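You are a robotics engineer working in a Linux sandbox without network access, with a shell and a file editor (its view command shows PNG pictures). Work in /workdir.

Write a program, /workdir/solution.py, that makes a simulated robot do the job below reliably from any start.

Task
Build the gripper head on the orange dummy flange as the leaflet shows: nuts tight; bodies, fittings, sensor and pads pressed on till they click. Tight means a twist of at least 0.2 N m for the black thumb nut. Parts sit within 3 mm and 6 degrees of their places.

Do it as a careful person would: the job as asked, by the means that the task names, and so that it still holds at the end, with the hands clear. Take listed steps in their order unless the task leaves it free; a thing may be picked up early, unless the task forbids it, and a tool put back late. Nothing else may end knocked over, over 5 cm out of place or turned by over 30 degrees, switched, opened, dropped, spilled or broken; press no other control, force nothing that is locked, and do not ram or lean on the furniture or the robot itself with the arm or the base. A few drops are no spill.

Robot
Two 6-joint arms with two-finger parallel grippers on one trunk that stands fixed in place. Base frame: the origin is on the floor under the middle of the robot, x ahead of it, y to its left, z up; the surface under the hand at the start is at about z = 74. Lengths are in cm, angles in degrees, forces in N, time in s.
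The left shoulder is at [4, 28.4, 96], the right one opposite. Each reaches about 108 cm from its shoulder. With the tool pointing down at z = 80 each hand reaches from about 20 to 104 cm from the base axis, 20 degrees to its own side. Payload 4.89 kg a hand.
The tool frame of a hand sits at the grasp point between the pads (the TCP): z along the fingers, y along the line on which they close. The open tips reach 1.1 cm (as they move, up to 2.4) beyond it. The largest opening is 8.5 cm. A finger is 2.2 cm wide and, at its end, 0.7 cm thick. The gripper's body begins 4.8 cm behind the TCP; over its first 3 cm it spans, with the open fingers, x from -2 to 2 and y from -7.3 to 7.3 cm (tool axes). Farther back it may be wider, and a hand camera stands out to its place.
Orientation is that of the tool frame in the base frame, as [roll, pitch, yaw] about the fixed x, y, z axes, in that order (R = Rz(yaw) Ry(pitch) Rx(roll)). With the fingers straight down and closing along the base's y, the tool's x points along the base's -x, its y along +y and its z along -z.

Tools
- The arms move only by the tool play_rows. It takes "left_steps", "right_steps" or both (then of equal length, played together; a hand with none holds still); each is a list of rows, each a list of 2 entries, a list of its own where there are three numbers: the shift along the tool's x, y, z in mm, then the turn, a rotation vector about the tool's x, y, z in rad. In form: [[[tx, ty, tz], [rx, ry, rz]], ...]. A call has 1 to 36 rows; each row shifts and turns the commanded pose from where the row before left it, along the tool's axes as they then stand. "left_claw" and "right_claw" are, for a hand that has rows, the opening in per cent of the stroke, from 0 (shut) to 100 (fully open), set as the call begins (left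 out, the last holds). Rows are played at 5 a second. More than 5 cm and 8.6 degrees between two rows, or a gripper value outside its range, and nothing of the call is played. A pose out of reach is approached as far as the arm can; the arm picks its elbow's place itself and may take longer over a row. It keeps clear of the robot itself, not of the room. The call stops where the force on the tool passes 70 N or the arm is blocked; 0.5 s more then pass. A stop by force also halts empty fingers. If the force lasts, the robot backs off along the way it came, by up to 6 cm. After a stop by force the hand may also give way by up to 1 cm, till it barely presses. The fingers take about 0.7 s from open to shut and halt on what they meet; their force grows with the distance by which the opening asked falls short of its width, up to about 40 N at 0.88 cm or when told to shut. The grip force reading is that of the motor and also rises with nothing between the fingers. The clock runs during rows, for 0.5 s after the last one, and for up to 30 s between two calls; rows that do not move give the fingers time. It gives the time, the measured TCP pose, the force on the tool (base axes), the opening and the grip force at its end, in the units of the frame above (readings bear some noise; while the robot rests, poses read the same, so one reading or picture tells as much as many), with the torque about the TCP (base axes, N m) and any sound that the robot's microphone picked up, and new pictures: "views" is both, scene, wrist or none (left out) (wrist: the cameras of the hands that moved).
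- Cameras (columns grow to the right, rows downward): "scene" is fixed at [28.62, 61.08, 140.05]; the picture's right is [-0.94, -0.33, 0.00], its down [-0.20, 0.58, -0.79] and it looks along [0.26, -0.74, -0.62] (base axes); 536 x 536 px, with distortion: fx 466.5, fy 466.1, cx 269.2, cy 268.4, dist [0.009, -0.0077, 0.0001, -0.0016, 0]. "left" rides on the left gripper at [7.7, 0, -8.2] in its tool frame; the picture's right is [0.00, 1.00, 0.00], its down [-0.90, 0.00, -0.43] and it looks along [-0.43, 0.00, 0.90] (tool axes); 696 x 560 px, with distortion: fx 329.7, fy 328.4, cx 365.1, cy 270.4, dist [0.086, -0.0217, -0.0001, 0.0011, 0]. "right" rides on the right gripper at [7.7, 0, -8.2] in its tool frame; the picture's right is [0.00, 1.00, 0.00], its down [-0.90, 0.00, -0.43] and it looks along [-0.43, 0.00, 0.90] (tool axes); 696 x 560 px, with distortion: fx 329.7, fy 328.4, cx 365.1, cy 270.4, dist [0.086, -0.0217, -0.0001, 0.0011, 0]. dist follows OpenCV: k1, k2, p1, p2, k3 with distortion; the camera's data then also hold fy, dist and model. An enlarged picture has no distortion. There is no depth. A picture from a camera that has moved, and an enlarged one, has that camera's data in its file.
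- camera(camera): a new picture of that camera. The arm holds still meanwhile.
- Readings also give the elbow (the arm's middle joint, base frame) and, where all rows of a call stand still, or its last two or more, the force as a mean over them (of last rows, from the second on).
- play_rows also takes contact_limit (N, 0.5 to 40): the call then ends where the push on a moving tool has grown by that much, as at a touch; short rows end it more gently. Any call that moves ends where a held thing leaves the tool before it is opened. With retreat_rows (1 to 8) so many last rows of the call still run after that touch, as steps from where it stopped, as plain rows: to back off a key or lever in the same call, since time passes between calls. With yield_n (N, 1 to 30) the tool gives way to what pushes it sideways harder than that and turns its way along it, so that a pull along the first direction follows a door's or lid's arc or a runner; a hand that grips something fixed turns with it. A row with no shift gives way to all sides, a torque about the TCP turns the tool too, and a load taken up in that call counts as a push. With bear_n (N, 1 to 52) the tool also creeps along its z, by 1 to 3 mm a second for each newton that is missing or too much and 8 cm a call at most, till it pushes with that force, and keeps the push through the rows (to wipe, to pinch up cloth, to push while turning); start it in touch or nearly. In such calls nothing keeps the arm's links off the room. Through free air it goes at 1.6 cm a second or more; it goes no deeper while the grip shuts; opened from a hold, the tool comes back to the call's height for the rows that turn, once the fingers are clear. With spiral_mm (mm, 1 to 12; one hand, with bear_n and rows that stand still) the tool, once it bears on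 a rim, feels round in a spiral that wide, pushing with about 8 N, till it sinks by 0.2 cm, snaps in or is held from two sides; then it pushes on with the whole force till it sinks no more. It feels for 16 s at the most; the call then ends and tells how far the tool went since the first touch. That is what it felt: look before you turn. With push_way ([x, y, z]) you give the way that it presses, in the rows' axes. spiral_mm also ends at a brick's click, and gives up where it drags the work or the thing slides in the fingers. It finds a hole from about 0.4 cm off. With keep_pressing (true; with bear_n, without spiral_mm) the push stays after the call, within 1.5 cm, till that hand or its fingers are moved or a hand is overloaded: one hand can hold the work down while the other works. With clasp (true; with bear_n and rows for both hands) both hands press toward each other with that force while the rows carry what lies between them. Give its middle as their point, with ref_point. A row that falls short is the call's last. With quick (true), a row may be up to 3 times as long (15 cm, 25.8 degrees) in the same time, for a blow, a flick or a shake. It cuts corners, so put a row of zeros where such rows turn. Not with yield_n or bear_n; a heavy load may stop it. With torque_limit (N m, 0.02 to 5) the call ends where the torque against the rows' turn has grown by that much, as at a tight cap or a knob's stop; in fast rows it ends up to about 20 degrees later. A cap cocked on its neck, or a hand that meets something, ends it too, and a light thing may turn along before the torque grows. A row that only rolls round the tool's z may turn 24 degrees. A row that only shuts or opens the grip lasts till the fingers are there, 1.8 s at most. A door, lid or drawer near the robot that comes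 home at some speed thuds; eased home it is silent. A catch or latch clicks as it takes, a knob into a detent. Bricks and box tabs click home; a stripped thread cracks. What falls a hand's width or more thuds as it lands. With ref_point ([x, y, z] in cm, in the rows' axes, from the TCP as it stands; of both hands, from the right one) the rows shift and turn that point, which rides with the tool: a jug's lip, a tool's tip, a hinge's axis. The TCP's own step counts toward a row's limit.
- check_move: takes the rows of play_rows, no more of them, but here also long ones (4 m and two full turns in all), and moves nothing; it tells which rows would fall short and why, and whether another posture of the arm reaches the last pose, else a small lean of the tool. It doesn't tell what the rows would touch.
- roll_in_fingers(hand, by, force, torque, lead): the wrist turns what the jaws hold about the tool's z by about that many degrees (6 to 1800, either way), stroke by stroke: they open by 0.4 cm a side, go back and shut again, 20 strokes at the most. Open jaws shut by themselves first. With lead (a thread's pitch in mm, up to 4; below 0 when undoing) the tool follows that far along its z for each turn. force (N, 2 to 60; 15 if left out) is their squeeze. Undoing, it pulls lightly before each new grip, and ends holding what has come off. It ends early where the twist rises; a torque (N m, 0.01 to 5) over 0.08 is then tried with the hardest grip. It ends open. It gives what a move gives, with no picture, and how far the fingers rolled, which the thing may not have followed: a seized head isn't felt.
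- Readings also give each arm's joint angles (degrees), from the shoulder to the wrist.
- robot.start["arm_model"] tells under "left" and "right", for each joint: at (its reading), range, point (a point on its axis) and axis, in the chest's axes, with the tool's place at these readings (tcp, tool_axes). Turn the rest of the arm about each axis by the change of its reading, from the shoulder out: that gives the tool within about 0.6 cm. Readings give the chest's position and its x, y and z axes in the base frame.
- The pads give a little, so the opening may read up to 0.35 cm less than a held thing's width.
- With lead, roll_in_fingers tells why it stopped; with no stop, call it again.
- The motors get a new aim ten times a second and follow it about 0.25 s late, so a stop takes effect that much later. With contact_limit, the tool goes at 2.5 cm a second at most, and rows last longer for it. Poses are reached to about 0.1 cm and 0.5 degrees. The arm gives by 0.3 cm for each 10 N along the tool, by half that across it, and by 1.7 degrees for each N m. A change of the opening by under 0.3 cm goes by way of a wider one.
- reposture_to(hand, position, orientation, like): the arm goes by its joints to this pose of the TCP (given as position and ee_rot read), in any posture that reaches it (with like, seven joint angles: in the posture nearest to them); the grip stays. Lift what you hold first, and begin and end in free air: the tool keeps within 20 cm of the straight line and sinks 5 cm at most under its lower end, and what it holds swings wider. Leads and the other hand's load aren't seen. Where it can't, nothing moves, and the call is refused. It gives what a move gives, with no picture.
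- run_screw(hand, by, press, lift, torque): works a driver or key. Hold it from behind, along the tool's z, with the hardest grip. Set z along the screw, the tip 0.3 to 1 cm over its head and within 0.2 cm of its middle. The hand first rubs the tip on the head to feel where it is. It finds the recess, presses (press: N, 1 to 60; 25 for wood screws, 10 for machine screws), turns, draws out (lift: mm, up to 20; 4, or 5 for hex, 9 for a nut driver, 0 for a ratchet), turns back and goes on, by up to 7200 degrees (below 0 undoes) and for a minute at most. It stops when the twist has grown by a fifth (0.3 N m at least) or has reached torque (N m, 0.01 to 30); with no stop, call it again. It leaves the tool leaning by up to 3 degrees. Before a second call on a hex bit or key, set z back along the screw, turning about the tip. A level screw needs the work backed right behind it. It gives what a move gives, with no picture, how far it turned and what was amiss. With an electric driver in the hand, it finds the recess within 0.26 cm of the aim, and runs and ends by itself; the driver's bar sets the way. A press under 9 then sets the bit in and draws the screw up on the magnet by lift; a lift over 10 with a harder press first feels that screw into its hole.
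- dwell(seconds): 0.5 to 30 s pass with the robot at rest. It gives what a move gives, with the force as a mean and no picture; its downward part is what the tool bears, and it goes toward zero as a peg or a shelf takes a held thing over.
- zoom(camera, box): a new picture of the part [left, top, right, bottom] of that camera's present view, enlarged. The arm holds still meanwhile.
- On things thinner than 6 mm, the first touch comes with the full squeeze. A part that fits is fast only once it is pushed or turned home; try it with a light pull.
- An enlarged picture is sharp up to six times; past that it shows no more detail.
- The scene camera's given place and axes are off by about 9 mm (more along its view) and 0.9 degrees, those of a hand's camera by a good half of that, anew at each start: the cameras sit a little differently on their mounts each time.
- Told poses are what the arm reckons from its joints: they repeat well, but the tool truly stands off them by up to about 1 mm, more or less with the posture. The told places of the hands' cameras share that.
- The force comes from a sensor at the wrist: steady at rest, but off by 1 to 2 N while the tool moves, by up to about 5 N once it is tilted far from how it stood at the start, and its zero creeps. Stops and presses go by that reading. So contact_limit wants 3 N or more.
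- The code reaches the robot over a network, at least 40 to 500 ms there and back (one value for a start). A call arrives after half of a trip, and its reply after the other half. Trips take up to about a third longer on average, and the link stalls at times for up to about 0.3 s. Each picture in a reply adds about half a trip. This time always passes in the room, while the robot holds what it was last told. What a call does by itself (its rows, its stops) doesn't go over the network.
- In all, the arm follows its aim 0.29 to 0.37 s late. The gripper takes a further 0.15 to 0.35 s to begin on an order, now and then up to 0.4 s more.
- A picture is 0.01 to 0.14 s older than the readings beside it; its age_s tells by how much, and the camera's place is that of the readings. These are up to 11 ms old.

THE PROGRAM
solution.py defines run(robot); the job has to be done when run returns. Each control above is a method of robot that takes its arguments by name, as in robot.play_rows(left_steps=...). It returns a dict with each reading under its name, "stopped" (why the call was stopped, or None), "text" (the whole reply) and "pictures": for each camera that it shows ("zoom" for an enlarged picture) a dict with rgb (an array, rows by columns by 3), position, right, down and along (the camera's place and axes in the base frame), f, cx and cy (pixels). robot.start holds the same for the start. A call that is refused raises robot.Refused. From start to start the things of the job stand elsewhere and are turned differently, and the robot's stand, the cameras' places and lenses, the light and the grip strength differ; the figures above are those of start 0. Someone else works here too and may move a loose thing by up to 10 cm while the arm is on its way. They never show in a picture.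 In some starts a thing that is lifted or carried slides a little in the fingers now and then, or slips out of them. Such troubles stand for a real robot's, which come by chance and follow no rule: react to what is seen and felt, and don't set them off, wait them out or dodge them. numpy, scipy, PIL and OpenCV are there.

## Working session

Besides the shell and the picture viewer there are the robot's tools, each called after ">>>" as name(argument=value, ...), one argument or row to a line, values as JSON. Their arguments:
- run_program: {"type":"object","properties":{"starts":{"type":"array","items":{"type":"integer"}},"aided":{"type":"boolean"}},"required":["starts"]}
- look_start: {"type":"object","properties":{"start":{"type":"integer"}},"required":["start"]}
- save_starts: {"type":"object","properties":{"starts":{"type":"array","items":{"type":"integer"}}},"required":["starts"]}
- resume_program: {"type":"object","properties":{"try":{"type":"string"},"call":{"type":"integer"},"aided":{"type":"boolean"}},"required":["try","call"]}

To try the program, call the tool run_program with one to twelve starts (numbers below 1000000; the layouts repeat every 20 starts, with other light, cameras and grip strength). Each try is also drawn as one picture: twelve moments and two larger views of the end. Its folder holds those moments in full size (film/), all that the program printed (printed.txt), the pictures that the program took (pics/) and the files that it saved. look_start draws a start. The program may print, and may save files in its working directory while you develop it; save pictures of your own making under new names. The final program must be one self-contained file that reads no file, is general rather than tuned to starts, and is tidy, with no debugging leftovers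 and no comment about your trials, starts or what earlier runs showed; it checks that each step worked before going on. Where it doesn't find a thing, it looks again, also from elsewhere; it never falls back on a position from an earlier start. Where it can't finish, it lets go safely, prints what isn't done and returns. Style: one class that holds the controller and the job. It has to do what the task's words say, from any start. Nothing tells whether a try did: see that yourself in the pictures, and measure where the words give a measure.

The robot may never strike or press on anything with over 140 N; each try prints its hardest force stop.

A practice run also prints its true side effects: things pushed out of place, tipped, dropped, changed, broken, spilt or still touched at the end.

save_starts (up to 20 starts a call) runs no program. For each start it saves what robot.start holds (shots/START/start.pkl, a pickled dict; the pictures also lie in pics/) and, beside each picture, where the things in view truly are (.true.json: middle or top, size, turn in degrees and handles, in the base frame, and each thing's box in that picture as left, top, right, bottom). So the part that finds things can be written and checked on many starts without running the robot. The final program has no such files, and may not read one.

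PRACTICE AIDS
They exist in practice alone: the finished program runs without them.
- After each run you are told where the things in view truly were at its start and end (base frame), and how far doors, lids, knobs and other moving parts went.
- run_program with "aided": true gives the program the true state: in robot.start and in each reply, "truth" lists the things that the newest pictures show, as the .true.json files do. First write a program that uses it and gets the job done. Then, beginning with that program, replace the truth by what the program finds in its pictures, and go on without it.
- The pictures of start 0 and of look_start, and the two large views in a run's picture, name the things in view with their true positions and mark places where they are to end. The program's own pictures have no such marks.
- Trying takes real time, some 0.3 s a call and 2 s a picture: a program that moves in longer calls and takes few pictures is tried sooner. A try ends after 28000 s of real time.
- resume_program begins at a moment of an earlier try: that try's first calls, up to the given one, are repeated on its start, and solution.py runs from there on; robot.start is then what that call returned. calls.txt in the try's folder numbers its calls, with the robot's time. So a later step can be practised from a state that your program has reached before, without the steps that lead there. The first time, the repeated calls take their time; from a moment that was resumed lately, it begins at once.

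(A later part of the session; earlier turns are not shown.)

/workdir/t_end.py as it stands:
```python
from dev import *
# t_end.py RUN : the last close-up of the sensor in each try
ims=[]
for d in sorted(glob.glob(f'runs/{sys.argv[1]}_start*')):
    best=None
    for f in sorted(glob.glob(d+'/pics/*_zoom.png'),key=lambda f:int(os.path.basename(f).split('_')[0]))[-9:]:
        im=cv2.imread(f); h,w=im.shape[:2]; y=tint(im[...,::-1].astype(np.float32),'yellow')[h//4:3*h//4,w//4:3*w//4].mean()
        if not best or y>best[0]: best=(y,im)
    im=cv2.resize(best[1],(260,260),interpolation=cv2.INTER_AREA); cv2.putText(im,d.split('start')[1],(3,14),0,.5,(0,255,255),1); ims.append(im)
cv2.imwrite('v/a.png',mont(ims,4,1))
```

>>> run_program(
  starts=[256,260,261,262,264,265,266,267,268,270,271,276],
)

```text
start 256: the program ran to its end; ended at 1043 s after 443 calls; force stops 0; side effects: none; picture: runs/039_start256/film.png
truly, at the start (base frame, cm): brown adapter plate middle [77.5, 0.9, 74.6], turned 92.0 degrees; gripper beam middle [69.9, -15.9, 75.3], turned -95.0 degrees; steel jaw middle [77.9, -28.9, 76.5], turned 161.0 degrees; steel jaw middle [63.4, -28.7, 76.5], turned -159.0 degrees; steel jaw middle [94.5, -33.2, 76.5], turned 150.0 degrees; steel jaw middle [92.1, -52.2, 76.5], turned 32.0 degrees; black thumb nut middle [84.8, 19.6, 74.9], turned 44.0 degrees; black gripper body middle [64.3, 8.2, 75.7], turned 82.0 degrees; blue air fitting middle [87.4, -37.4, 76.1], turned -89.0 degrees; orange finger pad middle [75.4, -38.3, 75.3], turned -126.0 degrees; orange finger pad middle [68.0, -44.5, 75.3], turned 37.0 degrees; black thumb nut middle [89.9, 21.5, 74.9], turned 7.0 degrees; black gripper body middle [71.9, 12.4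, 75.7], turned -177.0 degrees; blue air fitting middle [94.3, -21.8, 76.1], turned -43.0 degrees; orange finger pad middle [74.8, -49.7, 75.3], turned -165.0 degrees; orange finger pad middle [66.8, -40.0, 75.3], turned -100.0 degrees
truly, at the end (base frame, cm): brown adapter plate middle [87.0, -12.1, 79.2], turned 90.0 degrees; gripper beam middle [87.1, -12.0, 80.7], turned -90.0 degrees; steel jaw middle [88.7, -24.2, 84.9], turned -90.0 degrees; steel jaw middle [85.5, -24.3, 84.9], turned -90.0 degrees; steel jaw middle [88.7, 0.2, 84.9], turned 90.0 degrees; steel jaw middle [85.5, 0.2, 84.9], turned 90.0 degrees; black thumb nut middle [87.0, -14.8, 81.7], turned 9.0 degrees; black gripper body middle [87.1, -24.2, 82.5], turned 90.0 degrees; blue air fitting middle [87.1, -19.4, 81.9], turned -16.0 degrees; orange finger pad middle [88.7, -24.2, 86.5], turned -89.0 degrees; orange finger pad middle [88.7, 0.2, 86.5], turned 90.0 degrees; black thumb nut middle [87.0, -9.2, 81.7], turned -72.0 degrees; black gripper body middle [87.1, 0.2, 82.5], turned -90.0 degrees; blue air fitting middle [87.1, -4.6, 81.9], turned 17.0 degrees; orange finger pad middle [85.5, 0.2, 86.5], turned -90.0 degrees; orange finger pad middle [85.5, -24.3, 86.5], turned -90.0 degrees

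start 260: the program ran to its end; ended at 1019 s after 419 calls; force stops 0; side effects: none; picture: runs/039_start260/film.png
truly, at the start (base frame, cm): brown adapter plate middle [62.3, 13.3, 74.6], turned -90.0 degrees; gripper beam middle [43.6, -7.2, 75.3], turned 70.0 degrees; steel jaw middle [49.9, -42.2, 76.5], turned -103.0 degrees; steel jaw middle [42.7, -31.4, 76.5], turned -115.0 degrees; steel jaw middle [54.8, -18.3, 76.5], turned -74.0 degrees; steel jaw middle [47.7, -30.4, 76.5], turned 169.0 degrees; black thumb nut middle [39.7, 19.2, 74.9], turned 64.0 degrees; black gripper body middle [49.6, 17.4, 75.7], turned -6.0 degrees; blue air fitting middle [84.5, -43.5, 75.9], turned -142.0 degrees; orange finger pad middle [69.3, -9.0, 75.3], turned 48.0 degrees; orange finger pad middle [52.1, -24.6, 75.3], turned 15.0 degrees; black thumb nut middle [55.1, 3.6, 74.9], turned 54.0 degrees; black gripper body middle [77.7, 14.6, 75.5], turned -171.0 degrees; blue air fitting middle [77.5, -40.2, 75.9], turned 85.0 degrees; orange finger pad middle [46.8, -49.3, 75.3], turned 66.0 degrees; orange finger pad middle [70.7, -40.4, 75.3], turned 41.0 degrees
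truly, at the end (base frame, cm): brown adapter plate middle [62.1, -12.0, 79.2], turned -90.0 degrees; gripper beam middle [62.0, -12.0, 80.7], turned 90.0 degrees; steel jaw middle [60.4, -24.2, 84.9], turned -90.0 degrees; steel jaw middle [63.7, 0.2, 84.9], turned -90.0 degrees; steel jaw middle [60.5, 0.2, 84.9], turned -89.0 degrees; steel jaw middle [63.6, -24.2, 84.9], turned -90.0 degrees; black thumb nut middle [62.0, -14.8, 81.7], turned 14.0 degrees; black gripper body middle [62.0, -24.2, 82.5], turned -90.0 degrees; blue air fitting middle [62.1, -4.6, 81.9], turned -60.0 degrees; orange finger pad middle [63.7, 0.2, 86.5], turned 91.0 degrees; orange finger pad middle [60.4, -24.2, 86.5], turned 90.0 degrees; black thumb nut middle [62.0, -9.2, 81.7], turned 31.0 degrees; black gripper body middle [62.1, 0.2, 82.5], turned -90.0 degrees; blue air fitting middle [62.0, -19.4, 81.9], turned -148.0 degrees; orange finger pad middle [60.5, 0.2, 86.5], turned 91.0 degrees; orange finger pad middle [63.6, -24.2, 86.5], turned 90.0 degrees

start 261: the program ran to its end; ended at 1188 s after 435 calls; force stops 0; side effects: none; picture: runs/039_start261/film.png
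truly, at the start (base frame, cm): brown adapter plate middle [69.6, 15.7, 74.6], turned -89.0 degrees; gripper beam middle [56.1, -12.1, 75.3], turned -91.0 degrees; steel jaw middle [53.6, -40.5, 76.5], turned 26.0 degrees; steel jaw middle [62.7, -48.9, 76.5], turned -45.0 degrees; steel jaw middle [52.3, -30.8, 76.5], turned -124.0 degrees; steel jaw middle [61.9, -17.7, 76.5], turned 77.0 degrees; black thumb nut middle [61.9, 9.4, 74.9], turned 151.0 degrees; black gripper body middle [51.8, 13.0, 75.7], turned 164.0 degrees; blue air fitting middle [51.8, -46.6, 76.1], turned 34.0 degrees; orange finger pad middle [64.6, -1.6, 75.3], turned 100.0 degrees; orange finger pad middle [66.6, -6.5, 75.3], turned -110.0 degrees; black thumb nut middle [58.5, 20.6, 74.9], turned -117.0 degrees; black gripper body middle [48.9, -6.6, 75.7], turned -158.0 degrees; blue air fitting middle [52.9, -54.5, 75.9], turned -53.0 degrees; orange finger pad middle [63.5, -29.4, 75.3], turned 63.0 degrees; orange finger pad middle [46.3, -37.7, 75.2], turned 1.0 degrees
truly, at the end (base frame, cm): brown adapter plate middle [72.1, -12.0, 79.2], turned -90.0 degrees; gripper beam middle [72.0, -12.0, 80.7], turned -90.0 degrees; steel jaw middle [73.6, 0.1, 84.9], turned 90.0 degrees; steel jaw middle [70.4, 0.2, 84.9], turned 90.0 degrees; steel jaw middle [70.5, -24.3, 84.9], turned -90.0 degrees; steel jaw middle [73.7, -24.2, 84.9], turned 90.0 degrees; black thumb nut middle [72.0, -14.8, 81.7], turned 114.0 degrees; black gripper body middle [72.0, -24.2, 82.5], turned 90.0 degrees; blue air fitting middle [72.0, -19.4, 81.9], turned 54.0 degrees; orange finger pad middle [73.6, 0.1, 86.5], turned 90.0 degrees; orange finger pad middle [70.4, 0.2, 86.5], turned -90.0 degrees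; black thumb nut middle [72.0, -9.2, 81.7], turned -157.0 degrees; black gripper body middle [72.0, 0.2, 82.5], turned -90.0 degrees; blue air fitting middle [72.0, -4.6, 81.9], turned 57.0 degrees; orange finger pad middle [73.7, -24.2, 86.5], turned 90.0 degrees; orange finger pad middle [70.5, -24.3, 86.5], turned 90.0 degrees

start 262: the program ran to its end; ended at 1129 s after 455 calls; force stops 0; side effects: none; picture: runs/039_start262/film.png
truly, at the start (base frame, cm): brown adapter plate middle [68.2, 10.2, 74.4], turned 169.0 degrees; gripper beam middle [27.1, -5.8, 75.3], turned -94.0 degrees; steel jaw middle [35.1, -21.5, 76.5], turned 171.0 degrees; steel jaw middle [55.2, -43.7, 76.5], turned 17.0 degrees; steel jaw middle [42.3, -50.7, 76.5], turned -87.0 degrees; steel jaw middle [54.7, -32.7, 76.5], turned 44.0 degrees; black thumb nut middle [40.5, -13.2, 74.9], turned 46.0 degrees; black gripper body middle [58.2, 12.1, 75.7], turned -132.0 degrees; blue air fitting middle [26.3, -30.7, 76.1], turned -147.0 degrees; orange finger pad middle [53.8, -50.4, 75.3], turned 47.0 degrees; orange finger pad middle [32.9, -25.8, 75.3], turned -83.0 degrees; black thumb nut middle [54.8, -7.2, 74.9], turned -127.0 degrees; black gripper body middle [35.3, 2.2, 75.7], turned -45.0 degrees; blue air fitting middle [33.2, -11.6, 76.1], turned -171.0 degrees; orange finger pad middle [29.6, -36.4, 75.3], turned 161.0 degrees; orange finger pad middle [38.0, -27.4, 75.3], turned -13.0 degrees
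truly, at the end (base frame, cm): brown adapter plate middle [47.1, -12.0, 79.2], turned -90.0 degrees; gripper beam middle [47.1, -11.9, 80.7], turned -90.0 degrees; steel jaw middle [45.5, -24.1, 84.9], turned -90.0 degrees; steel jaw middle [48.7, 0.2, 84.9], turned 90.0 degrees; steel jaw middle [45.5, 0.2, 84.9], turned 91.0 degrees; steel jaw middle [48.7, -24.1, 84.9], turned 90.0 degrees; black thumb nut middle [47.0, -9.2, 81.7], turned 41.0 degrees; black gripper body middle [47.1, 0.3, 82.5], turned -90.0 degrees; blue air fitting middle [47.1, -4.5, 81.9], turned -135.0 degrees; orange finger pad middle [45.5, 0.2, 86.5], turned 90.0 degrees; orange finger pad middle [45.5, -24.1, 86.5], turned -91.0 degrees; black thumb nut middle [47.0, -14.8, 81.7], turned -148.0 degrees; black gripper body middle [47.1, -24.1, 82.5], turned -90.0 degrees; blue air fitting middle [47.1, -19.3, 81.9], turned -138.0 degrees; orange finger pad middle [48.7, -24.1, 86.5], turned -90.0 degrees; orange finger pad middle [48.7, 0.2, 86.5], turned -90.0 degrees

start 264: the program ran to its end; ended at 1245 s after 491 calls; force stops 0; side effects: none; picture: runs/039_start264/film.png
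truly, at the start (base frame, cm): brown adapter plate middle [68.6, 2.9, 74.6], turned 66.0 degrees; gripper beam middle [56.8, -29.5, 75.3], turned -99.0 degrees; steel jaw middle [46.0, -29.0, 76.5], turned -150.0 degrees; steel jaw middle [55.9, -60.6, 76.5], turned -76.0 degrees; steel jaw middle [45.7, -46.4, 76.5], turned -78.0 degrees; steel jaw middle [66.3, -46.6, 76.5], turned 158.0 degrees; black thumb nut middle [58.1, -10.5, 74.9], turned -44.0 degrees; black gripper body middle [46.5, -4.1, 75.7], turned 30.0 degrees; blue air fitting middle [73.8, -13.2, 76.1], turned 128.0 degrees; orange finger pad middle [48.7, -57.5, 75.3], turned 53.0 degrees; orange finger pad middle [45.8, -53.3, 75.3], turned -2.0 degrees; black thumb nut middle [54.5, 9.9, 74.9], turned -18.0 degrees; black gripper body middle [58.3, 2.8, 75.7], turned 64.0 degrees; blue air fitting middle [76.0, -22.5, 76.1], turned -173.0 degrees; orange finger pad middle [54.0, -54.6, 75.3], turned 163.0 degrees; orange finger pad middle [47.8, -41.6, 75.3], turned 164.0 degrees
truly, at the end (base frame, cm): brown adapter plate middle [67.0, -22.0, 79.2], turned 90.0 degrees; gripper beam middle [67.0, -22.0, 80.7], turned -90.0 degrees; steel jaw middle [65.4, -34.2, 84.9], turned 90.0 degrees; steel jaw middle [65.4, -9.8, 84.9], turned 90.0 degrees; steel jaw middle [68.6, -9.7, 84.9], turned 90.0 degrees; steel jaw middle [68.6, -34.1, 84.9], turned 90.0 degrees; black thumb nut middle [67.0, -24.8, 81.7], turned -79.0 degrees; black gripper body middle [66.9, -9.8, 82.5], turned 91.0 degrees; blue air fitting middle [67.0, -29.4, 81.9], turned 44.0 degrees; orange finger pad middle [68.6, -34.1, 86.5], turned 90.0 degrees; orange finger pad middle [65.4, -34.2, 86.5], turned 90.0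 degrees; black thumb nut middle [67.0, -19.2, 81.7], turned -53.0 degrees; black gripper body middle [67.0, -34.2, 82.5], turned 90.0 degrees; blue air fitting middle [67.0, -14.6, 81.9], turned -122.0 degrees; orange finger pad middle [68.6, -9.7, 86.5], turned -90.0 degrees; orange finger pad middle [65.4, -9.8, 86.5], turned -90.0 degrees

start 265: the program ran to its end; ended at 1080 s after 404 calls; force stops 0; side effects: none; picture: runs/039_start265/film.png
truly, at the start (base frame, cm): brown adapter plate middle [57.6, 10.2, 74.6], turned 121.0 degrees; gripper beam middle [57.7, -13.9, 75.3], turned -83.0 degrees; steel jaw middle [50.5, -27.5, 76.5], turned -29.0 degrees; steel jaw middle [69.1, -43.9, 76.5], turned -37.0 degrees; steel jaw middle [63.7, -53.1, 76.5], turned 156.0 degrees; steel jaw middle [58.2, -42.9, 76.5], turned 140.0 degrees; black thumb nut middle [72.4, 15.6, 74.9], turned 13.0 degrees; black gripper body middle [78.2, 7.4, 75.7], turned -60.0 degrees; blue air fitting middle [59.6, -38.4, 76.1], turned 52.0 degrees; orange finger pad middle [78.6, -18.9, 75.3], turned 107.0 degrees; orange finger pad middle [58.5, -50.0, 75.3], turned -73.0 degrees; black thumb nut middle [71.5, 9.4, 74.9], turned 55.0 degrees; black gripper body middle [49.7, -4.5, 75.7], turned 169.0 degrees; blue air fitting middle [65.1, -6.5, 76.1], turned 22.0 degrees; orange finger pad middle [59.8, -33.6, 75.3], turned 54.0 degrees; orange finger pad middle [66.4, -18.0, 75.3], turned 15.0 degrees
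truly, at the end (base frame, cm): brown adapter plate middle [72.1, -11.9, 79.2], turned 90.0 degrees; gripper beam middle [72.1, -11.9, 80.7], turned -90.0 degrees; steel jaw middle [70.5, -24.1, 84.9], turned 90.0 degrees; steel jaw middle [73.7, 0.3, 84.9], turned 90.0 degrees; steel jaw middle [70.5, 0.3, 84.9], turned -90.0 degrees; steel jaw middle [73.7, -24.1, 84.9], turned -90.0 degrees; black thumb nut middle [72.0, -14.8, 81.7], turned -23.0 degrees; black gripper body middle [72.1, -24.1, 82.5], turned -90.0 degrees; blue air fitting middle [72.1, -4.5, 81.9], turned 76.0 degrees; orange finger pad middle [70.5, -24.1, 86.5], turned 89.0 degrees; orange finger pad middle [73.7, 0.3, 86.5], turned 90.0 degrees; black thumb nut middle [72.0, -9.2, 81.7], turned -42.0 degrees; black gripper body middle [72.1, 0.3, 82.5], turned 90.0 degrees; blue air fitting middle [72.1, -19.3, 81.9], turned 62.0 degrees; orange finger pad middle [73.7, -24.1, 86.5], turned 89.0 degrees; orange finger pad middle [70.5, 0.3, 86.5], turned 90.0 degrees

start 266: the program ran to its end; ended at 1025 s after 402 calls; force stops 0; side effects: none; picture: runs/039_start266/film.png
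truly, at the start (base frame, cm): brown adapter plate middle [70.5, 12.5, 74.6], turned 145.0 degrees; gripper beam middle [48.3, -15.7, 75.3], turned -90.0 degrees; steel jaw middle [43.4, -29.1, 76.5], turned -14.0 degrees; steel jaw middle [39.9, -35.0, 76.5], turned 179.0 degrees; steel jaw middle [69.7, -28.6, 76.5], turned 18.0 degrees; steel jaw middle [77.4, -44.9, 76.3], turned -105.0 degrees; black thumb nut middle [54.1, -10.6, 74.9], turned -41.0 degrees; black gripper body middle [46.9, 9.3, 75.7], turned 16.0 degrees; blue air fitting middle [54.3, -21.4, 76.1], turned 157.0 degrees; orange finger pad middle [44.0, -39.9, 75.3], turned -166.0 degrees; orange finger pad middle [48.3, -40.0, 75.3], turned 119.0 degrees; black thumb nut middle [60.0, 20.1, 74.9], turned -170.0 degrees; black gripper body middle [49.6, 20.3, 75.7], turned 152.0 degrees; blue air fitting middle [41.1, -16.7, 76.1], turned -153.0 degrees; orange finger pad middle [53.8, -26.2, 75.3], turned 50.0 degrees; orange finger pad middle [45.5, -44.6, 75.3], turned 46.0 degrees
truly, at the end (base frame, cm): brown adapter plate middle [62.0, -12.0, 79.2], turned -90.0 degrees; gripper beam middle [62.0, -12.0, 80.7], turned -90.0 degrees; steel jaw middle [63.6, -24.2, 84.9], turned 90.0 degrees; steel jaw middle [63.7, 0.2, 84.9], turned -90.0 degrees; steel jaw middle [60.5, -24.2, 84.9], turned -91.0 degrees; steel jaw middle [60.5, 0.2, 84.9], turned -90.0 degrees; black thumb nut middle [62.0, -9.2, 81.7], turned -59.0 degrees; black gripper body middle [62.0, 0.2, 82.5], turned -90.0 degrees; blue air fitting middle [62.0, -4.6, 81.9], turned -90.0 degrees; orange finger pad middle [63.7, 0.2, 86.5], turned -90.0 degrees; orange finger pad middle [60.5, -24.2, 86.5], turned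 89.0 degrees; black thumb nut middle [62.0, -14.8, 81.7], turned 139.0 degrees; black gripper body middle [62.0, -24.2, 82.5], turned 90.0 degrees; blue air fitting middle [62.0, -19.4, 81.9], turned -107.0 degrees; orange finger pad middle [60.5, 0.2, 86.5], turned 91.0 degrees; orange finger pad middle [63.6, -24.2, 86.5], turned 90.0 degrees

start 267: the program ran to its end; ended at 977 s after 395 calls; force stops 0; side effects: none; picture: runs/039_start267/film.png
truly, at the start (base frame, cm): brown adapter plate middle [49.5, 15.7, 74.6], turned 54.0 degrees; gripper beam middle [58.7, -17.0, 75.3], turned 98.0 degrees; steel jaw middle [80.6, -42.8, 76.5], turned -135.0 degrees; steel jaw middle [58.9, -39.6, 76.5], turned 33.0 degrees; steel jaw middle [79.8, -11.0, 76.5], turned -49.0 degrees; steel jaw middle [54.5, -43.1, 76.5], turned -55.0 degrees; black thumb nut middle [65.9, -6.0, 74.9], turned 156.0 degrees; black gripper body middle [55.9, 5.7, 75.7], turned 36.0 degrees; blue air fitting middle [68.8, -34.4, 76.1], turned -31.0 degrees; orange finger pad middle [51.0, -12.3, 75.3], turned -163.0 degrees; orange finger pad middle [54.6, -35.1, 75.3], turned 47.0 degrees; black thumb nut middle [70.6, 1.2, 74.9], turned -48.0 degrees; black gripper body middle [71.7, 7.6, 75.7], turned -116.0 degrees; blue air fitting middle [59.8, -53.4, 76.1], turned -101.0 degrees; orange finger pad middle [54.4, -54.1, 75.3], turned 48.0 degrees; orange finger pad middle [72.1, -56.0, 75.3], turned -4.0 degrees
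truly, at the end (base frame, cm): brown adapter plate middle [72.0, -17.0, 79.2], turned -90.0 degrees; gripper beam middle [72.0, -17.0, 80.7], turned 90.0 degrees; steel jaw middle [73.6, -29.2, 84.9], turned -90.0 degrees; steel jaw middle [70.4, -29.2, 84.9], turned 89.0 degrees; steel jaw middle [70.5, -4.7, 84.9], turned -90.0 degrees; steel jaw middle [73.7, -4.9, 84.9], turned 89.0 degrees; black thumb nut middle [72.0, -19.8, 81.7], turned 152.0 degrees; black gripper body middle [72.1, -4.8, 82.5], turned 90.0 degrees; blue air fitting middle [72.0, -24.4, 81.9], turned -45.0 degrees; orange finger pad middle [70.4, -29.2, 86.5], turned 89.0 degrees; orange finger pad middle [73.6, -29.2, 86.5], turned 90.0 degrees; black thumb nut middle [72.0, -14.2, 81.7], turned -145.0 degrees; black gripper body middle [71.9, -29.2, 82.5], turned -90.0 degrees; blue air fitting middle [72.1, -9.6, 81.9], turned -6.0 degrees; orange finger pad middle [73.7, -4.9, 86.5], turned 89.0 degrees; orange finger pad middle [70.5, -4.7, 86.5], turned 90.0 degrees

start 268: the program ran to its end; ended at 1116 s after 482 calls; force stops 0; side effects: none; picture: runs/039_start268/film.png
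truly, at the start (base frame, cm): brown adapter plate middle [48.9, 16.2, 74.6], turned -11.0 degrees; gripper beam middle [54.5, -15.3, 75.3], turned 89.0 degrees; steel jaw middle [67.0, -33.2, 76.5], turned -175.0 degrees; steel jaw middle [71.7, -55.5, 76.5], turned -55.0 degrees; steel jaw middle [48.4, -58.7, 76.5], turned 98.0 degrees; steel jaw middle [69.2, -29.4, 76.5], turned 23.0 degrees; black thumb nut middle [73.5, 0.3, 74.8], turned -68.0 degrees; black gripper body middle [46.5, 4.3, 75.7], turned 71.0 degrees; blue air fitting middle [51.2, -50.5, 76.1], turned 98.0 degrees; orange finger pad middle [69.1, -21.6, 75.3], turned -143.0 degrees; orange finger pad middle [58.9, -59.8, 75.3], turned 35.0 degrees; black thumb nut middle [58.7, 12.7, 74.9], turned -83.0 degrees; black gripper body middle [64.0, 0.8, 75.7], turned 24.0 degrees; blue air fitting middle [84.4, -55.8, 75.9], turned -63.0 degrees; orange finger pad middle [50.3, -44.0, 75.3], turned 82.0 degrees; orange finger pad middle [59.3, -54.8, 75.3], turned 127.0 degrees
truly, at the end (base frame, cm): brown adapter plate middle [62.0, -22.0, 79.2], turned -90.0 degrees; gripper beam middle [62.0, -22.0, 80.7], turned 90.0 degrees; steel jaw middle [63.5, -9.7, 84.9], turned -90.0 degrees; steel jaw middle [60.4, -9.8, 84.9], turned -89.0 degrees; steel jaw middle [60.5, -34.2, 84.9], turned 90.0 degrees; steel jaw middle [63.6, -34.1, 84.9], turned -90.0 degrees; black thumb nut middle [62.0, -24.8, 81.7], turned -109.0 degrees; black gripper body middle [62.1, -34.2, 82.5], turned 90.0 degrees; blue air fitting middle [62.0, -29.4, 81.9], turned 32.0 degrees; orange finger pad middle [63.5, -9.7, 86.5], turned -90.0 degrees; orange finger pad middle [60.4, -9.8, 86.5], turned 90.0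 degrees; black thumb nut middle [62.0, -19.2, 81.7], turned -136.0 degrees; black gripper body middle [61.9, -9.8, 82.5], turned 91.0 degrees; blue air fitting middle [61.9, -14.6, 81.9], turned -65.0 degrees; orange finger pad middle [63.6, -34.1, 86.5], turned 89.0 degrees; orange finger pad middle [60.5, -34.2, 86.5], turned 90.0 degrees

start 270: the program ran to its end; ended at 1166 s after 481 calls; force stops 0; side effects: none; picture: runs/039_start270/film.png
truly, at the start (base frame, cm): brown adapter plate middle [69.0, 9.3, 74.6], turned 91.0 degrees; gripper beam middle [54.1, -38.8, 75.3], turned -83.0 degrees; steel jaw middle [63.1, -39.9, 76.5], turned -139.0 degrees; steel jaw middle [84.8, -9.8, 76.5], turned 128.0 degrees; steel jaw middle [84.5, -27.5, 76.5], turned 29.0 degrees; steel jaw middle [67.8, -23.3, 76.5], turned 79.0 degrees; black thumb nut middle [85.1, -3.5, 74.9], turned -51.0 degrees; black gripper body middle [61.9, -2.8, 75.7], turned -163.0 degrees; blue air fitting middle [69.1, -49.0, 76.1], turned -168.0 degrees; orange finger pad middle [65.4, -12.4, 75.3], turned 124.0 degrees; orange finger pad middle [83.7, -45.4, 75.3], turned 108.0 degrees; black thumb nut middle [86.1, 7.0, 74.9], turned 55.0 degrees; black gripper body middle [57.0, 19.6, 75.7], turned 147.0 degrees; blue air fitting middle [64.8, -30.3, 76.1], turned -31.0 degrees; orange finger pad middle [55.0, -11.7, 75.3], turned 15.0 degrees; orange finger pad middle [62.6, -34.3, 75.3], turned -19.0 degrees
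truly, at the end (base frame, cm): brown adapter plate middle [77.0, -12.0, 79.2], turned 90.0 degrees; gripper beam middle [77.0, -12.0, 80.7], turned 90.0 degrees; steel jaw middle [75.5, -24.2, 84.9], turned -90.0 degrees; steel jaw middle [75.4, 0.2, 84.9], turned -89.0 degrees; steel jaw middle [78.7, 0.2, 84.9], turned 91.0 degrees; steel jaw middle [78.7, -24.2, 84.9], turned 90.0 degrees; black thumb nut middle [77.0, -14.8, 81.7], turned -86.0 degrees; black gripper body middle [77.0, 0.2, 82.5], turned -89.0 degrees; blue air fitting middle [77.0, -4.6, 81.9], turned -18.0 degrees; orange finger pad middle [78.7, -24.2, 86.5], turned 90.0 degrees; orange finger pad middle [75.4, 0.2, 86.5], turned -89.0 degrees; black thumb nut middle [77.0, -9.2, 81.7], turned 21.0 degrees; black gripper body middle [77.1, -24.2, 82.5], turned 90.0 degrees; blue air fitting middle [77.1, -19.4, 81.9], turned 24.0 degrees; orange finger pad middle [78.7, 0.2, 86.5], turned -90.0 degrees; orange finger pad middle [75.5, -24.2, 86.5], turned -90.0 degrees

start 271: the program ran to its end; ended at 1197 s after 490 calls; force stops 0; side effects: none; picture: runs/039_start271/film.png
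truly, at the start (base frame, cm): brown adapter plate middle [72.3, 22.5, 74.6], turned -151.0 degrees; gripper beam middle [72.0, -11.4, 75.3], turned -90.0 degrees; steel jaw middle [92.0, -14.9, 76.5], turned -146.0 degrees; steel jaw middle [67.1, -28.7, 76.5], turned 172.0 degrees; steel jaw middle [69.1, -46.5, 76.5], turned -87.0 degrees; steel jaw middle [95.5, -25.0, 76.5], turned 79.0 degrees; black thumb nut middle [66.2, -12.8, 74.9], turned -1.0 degrees; black gripper body middle [78.1, 6.4, 75.7], turned 10.0 degrees; blue air fitting middle [79.2, -22.1, 76.1], turned -9.0 degrees; orange finger pad middle [73.2, -33.4, 75.3], turned -144.0 degrees; orange finger pad middle [85.4, -46.0, 75.3], turned -90.0 degrees; black thumb nut middle [94.4, 17.6, 74.9], turned -4.0 degrees; black gripper body middle [86.9, 10.3, 75.7], turned -142.0 degrees; blue air fitting middle [94.5, -51.1, 76.1], turned 6.0 degrees; orange finger pad middle [76.5, -26.3, 75.3], turned -106.0 degrees; orange finger pad middle [94.8, -34.4, 75.3], turned 145.0 degrees
truly, at the end (base frame, cm): brown adapter plate middle [87.1, -12.0, 79.2], turned -90.0 degrees; gripper beam middle [87.0, -12.0, 80.7], turned -90.0 degrees; steel jaw middle [88.7, 0.2, 84.9], turned -90.0 degrees; steel jaw middle [88.7, -24.2, 84.9], turned -90.0 degrees; steel jaw middle [85.4, 0.2, 84.9], turned 90.0 degrees; steel jaw middle [85.5, -24.2, 84.9], turned 90.0 degrees; black thumb nut middle [87.0, -14.8, 81.7], turned -21.0 degrees; black gripper body middle [87.0, -24.2, 82.5], turned -90.0 degrees; blue air fitting middle [87.0, -19.4, 81.9], turned 31.0 degrees; orange finger pad middle [85.5, -24.2, 86.5], turned -90.0 degrees; orange finger pad middle [85.4, 0.2, 86.5], turned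 90.0 degrees; black thumb nut middle [87.0, -9.2, 81.7], turned -53.0 degrees; black gripper body middle [87.0, 0.2, 82.5], turned -90.0 degrees; blue air fitting middle [87.0, -4.6, 81.9], turned 122.0 degrees; orange finger pad middle [88.7, -24.2, 86.5], turned -90.0 degrees; orange finger pad middle [88.7, 0.2, 86.5], turned 90.0 degrees

start 276: the program ran to its end; ended at 1374 s after 530 calls; force stops 0; side effects: none; picture: runs/039_start276/film.png
truly, at the start (base frame, cm): brown adapter plate middle [77.5, 1.0, 74.6], turned 92.0 degrees; gripper beam middle [69.9, -15.9, 75.3], turned -95.0 degrees; steel jaw middle [77.9, -28.9, 76.5], turned 161.0 degrees; steel jaw middle [63.4, -28.6, 76.5], turned -159.0 degrees; steel jaw middle [94.5, -33.2, 76.5], turned 150.0 degrees; steel jaw middle [92.1, -52.2, 76.5], turned 32.0 degrees; black thumb nut middle [84.8, 19.6, 74.9], turned 44.0 degrees; black gripper body middle [64.3, 8.2, 75.7], turned 82.0 degrees; blue air fitting middle [87.4, -37.4, 76.1], turned -89.0 degrees; orange finger pad middle [75.4, -38.3, 75.3], turned -126.0 degrees; orange finger pad middle [68.0, -44.5, 75.3], turned 37.0 degrees; black thumb nut middle [89.9, 21.5, 74.9], turned 7.0 degrees; black gripper body middle [71.9, 12.5, 75.7], turned -177.0 degrees; blue air fitting middle [94.3, -21.8, 76.1], turned -43.0 degrees; orange finger pad middle [74.8, -49.7, 75.3], turned -165.0 degrees; orange finger pad middle [66.8, -40.0, 75.3], turned -100.0 degrees
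truly, at the end (base frame, cm): brown adapter plate middle [87.0, -12.0, 79.2], turned 90.0 degrees; gripper beam middle [87.1, -12.0, 80.7], turned -90.0 degrees; steel jaw middle [88.7, -24.2, 84.9], turned -90.0 degrees; steel jaw middle [85.5, -24.2, 84.9], turned -89.0 degrees; steel jaw middle [88.6, 0.3, 84.9], turned 91.0 degrees; steel jaw middle [85.5, 0.3, 84.9], turned 91.0 degrees; black thumb nut middle [87.0, -14.8, 81.7], turned 8.0 degrees; black gripper body middle [87.1, -24.2, 82.5], turned 90.0 degrees; blue air fitting middle [87.1, -19.4, 81.9], turned -16.0 degrees; orange finger pad middle [88.7, -24.2, 86.5], turned -90.0 degrees; orange finger pad middle [88.6, 0.3, 86.5], turned 91.0 degrees; black thumb nut middle [87.0, -9.2, 81.7], turned -76.0 degrees; black gripper body middle [87.1, 0.2, 82.5], turned -89.0 degrees; blue air fitting middle [87.1, -4.6, 81.9], turned 11.0 degrees; orange finger pad middle [85.5, 0.3, 86.5], turned -90.0 degrees; orange finger pad middle [85.5, -24.2, 86.5], turned -90.0 degrees
```

```bash
cd /workdir; cp solution.py final_039.py; rm -rf src_039; cp -r src src_039; for d in runs/039*; do echo "$d: $(cat $d/printed.txt | tr '\n' ' ' | cut -c1-200)"; done; OMP_NUM_THREADS=1 timeout 300 python t_end.py 039; cat t_pics.py; ls runs/039_start276; ls runs/039_start276/pics | tail -3; cat runs/039_start276/pics/$(ls runs/039_start276/pics | grep json | tail -1)
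```

```text
runs/039_start256: 
runs/039_start260: 
runs/039_start261: 
runs/039_start262: 
runs/039_start264: 
runs/039_start265: 
runs/039_start266: 
runs/039_start267: 
runs/039_start268: 
runs/039_start270: 
runs/039_start271: 
runs/039_start276: 
import sys,glob,json,cv2,numpy as np,os
d=glob.glob('runs/'+sys.argv[1].replace('_','_start'))[0]; a,b=int(sys.argv[2]),int(sys.argv[3]); W=int(sys.argv[4]) if len(sys.argv)>4 else 200
fs=sorted((int(os.path.basename(f).split('_')[0]),f) for f in glob.glob(d+'/pics/*_zoom.png'))
calls=[l.split() for l in open(d+'/calls.txt')]; zs=[c for c in calls if c[-1]=='zoom']
ims=[]
for k,((n,f),c) in enumerate(zip(fs,zs)):
    if a<=k<b:
        j=json.load(open(f[:-3]+'json')); im=cv2.resize(cv2.imread(f),(W,W),interpolation=cv2.INTER_AREA)
        cv2.putText(im,f'{k} c{c[0]} {float(c[1]):.0f}s',(2,12),0,.42,(0,0,255),1); cv2.putText(im,str(np.round(j['position']).astype(int).tolist()),(2,W-4),0,.42,(0,0,255),1); ims.append(im)
C=1600//W
while len(ims)%C: ims.append(ims[0]*0)
cv2.imwrite('v/a.png',np.vstack([np.hstack(ims[i:i+C]) for i in range(0,len(ims),C)]))
calls.txt
film
film.png
pics
printed.txt
solution.py
582_zoom.png
584_zoom.json
584_zoom.png
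{"position": [79.01, -15.37, 102.27], "right": [-0.1581, 0.987, -0.032], "down": [0.784, 0.1451, 0.6035], "along": [0.6003, 0.0704, -0.7967], "f": 1417.5, "cx": 357.1, "cy": 679.5, "age_s": 0.045}
```

View /workdir/v/a.png

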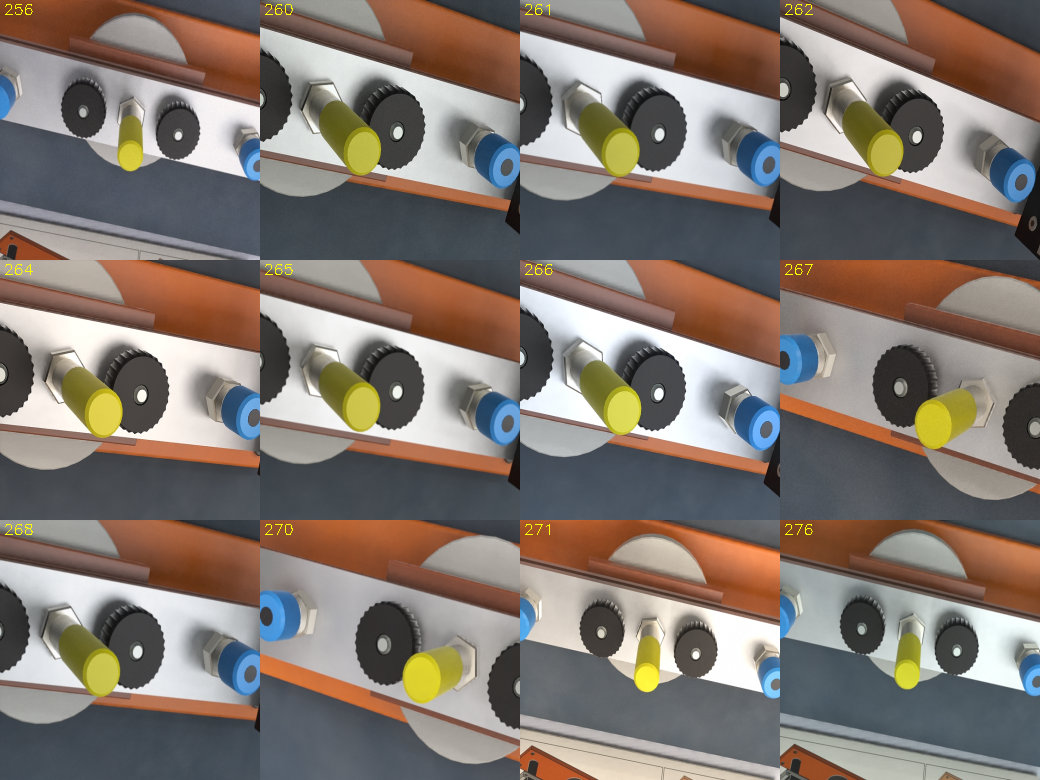

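View /workdir/runs/039_start276/film.png

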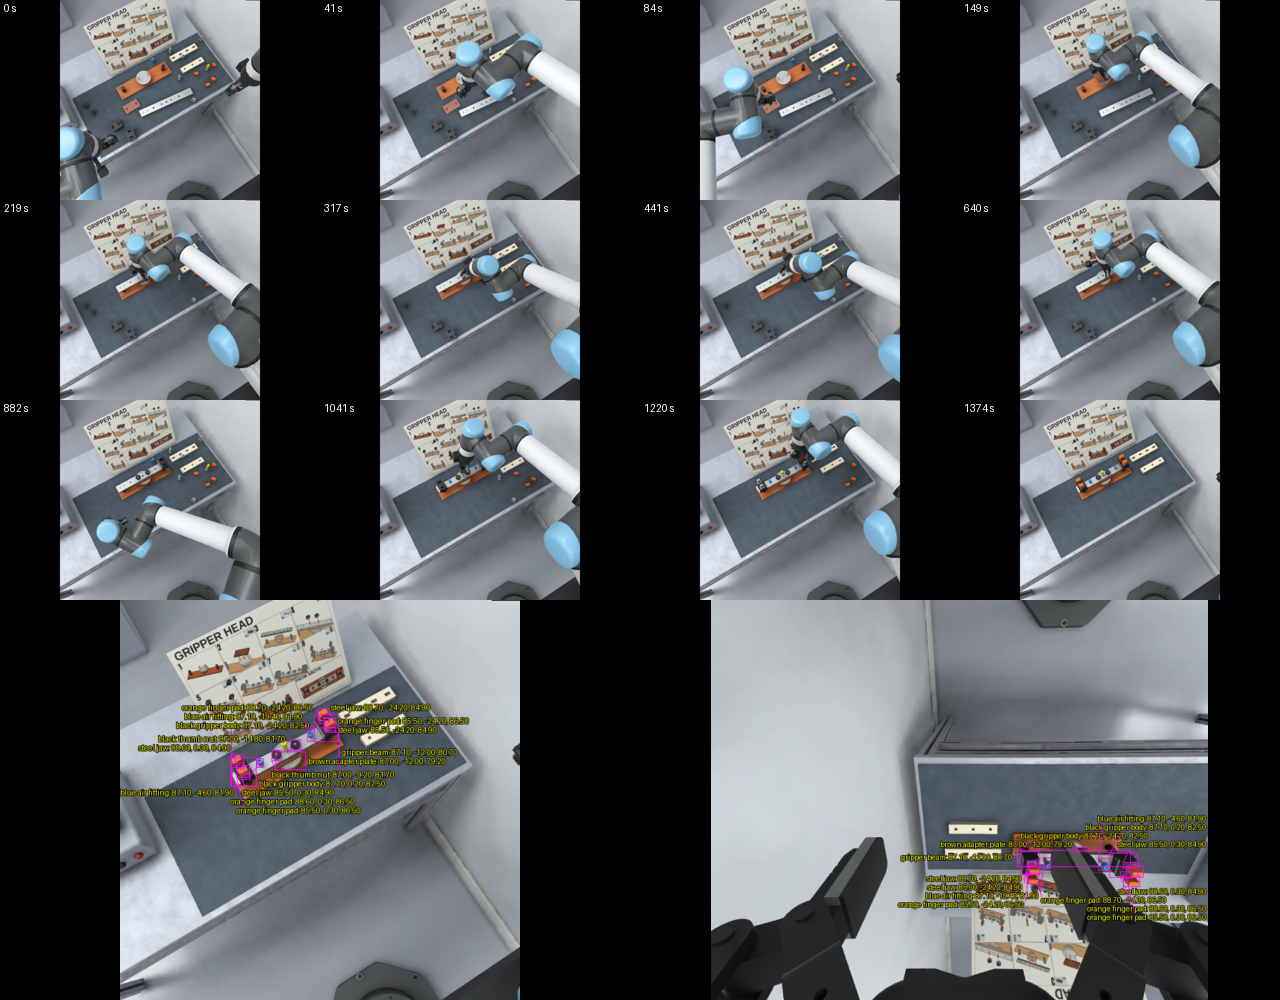

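```bash
cd /workdir && for d in runs/039*; do echo -n "$d $(grep -c zoom $d/calls.txt); "; done; python t_pics.py 039_276 20 132 114 && cp v/a.png v/b.png; python t_pics.py 039_256 20 132 114
```

```text
runs/039_start256 116; runs/039_start260 112; runs/039_start261 116; runs/039_start262 122; runs/039_start264 134; runs/039_start265 105; runs/039_start266 105; runs/039_start267 103; runs/039_start268 130; runs/039_start270 131; runs/039_start271 130; runs/039_start276 144; 
```

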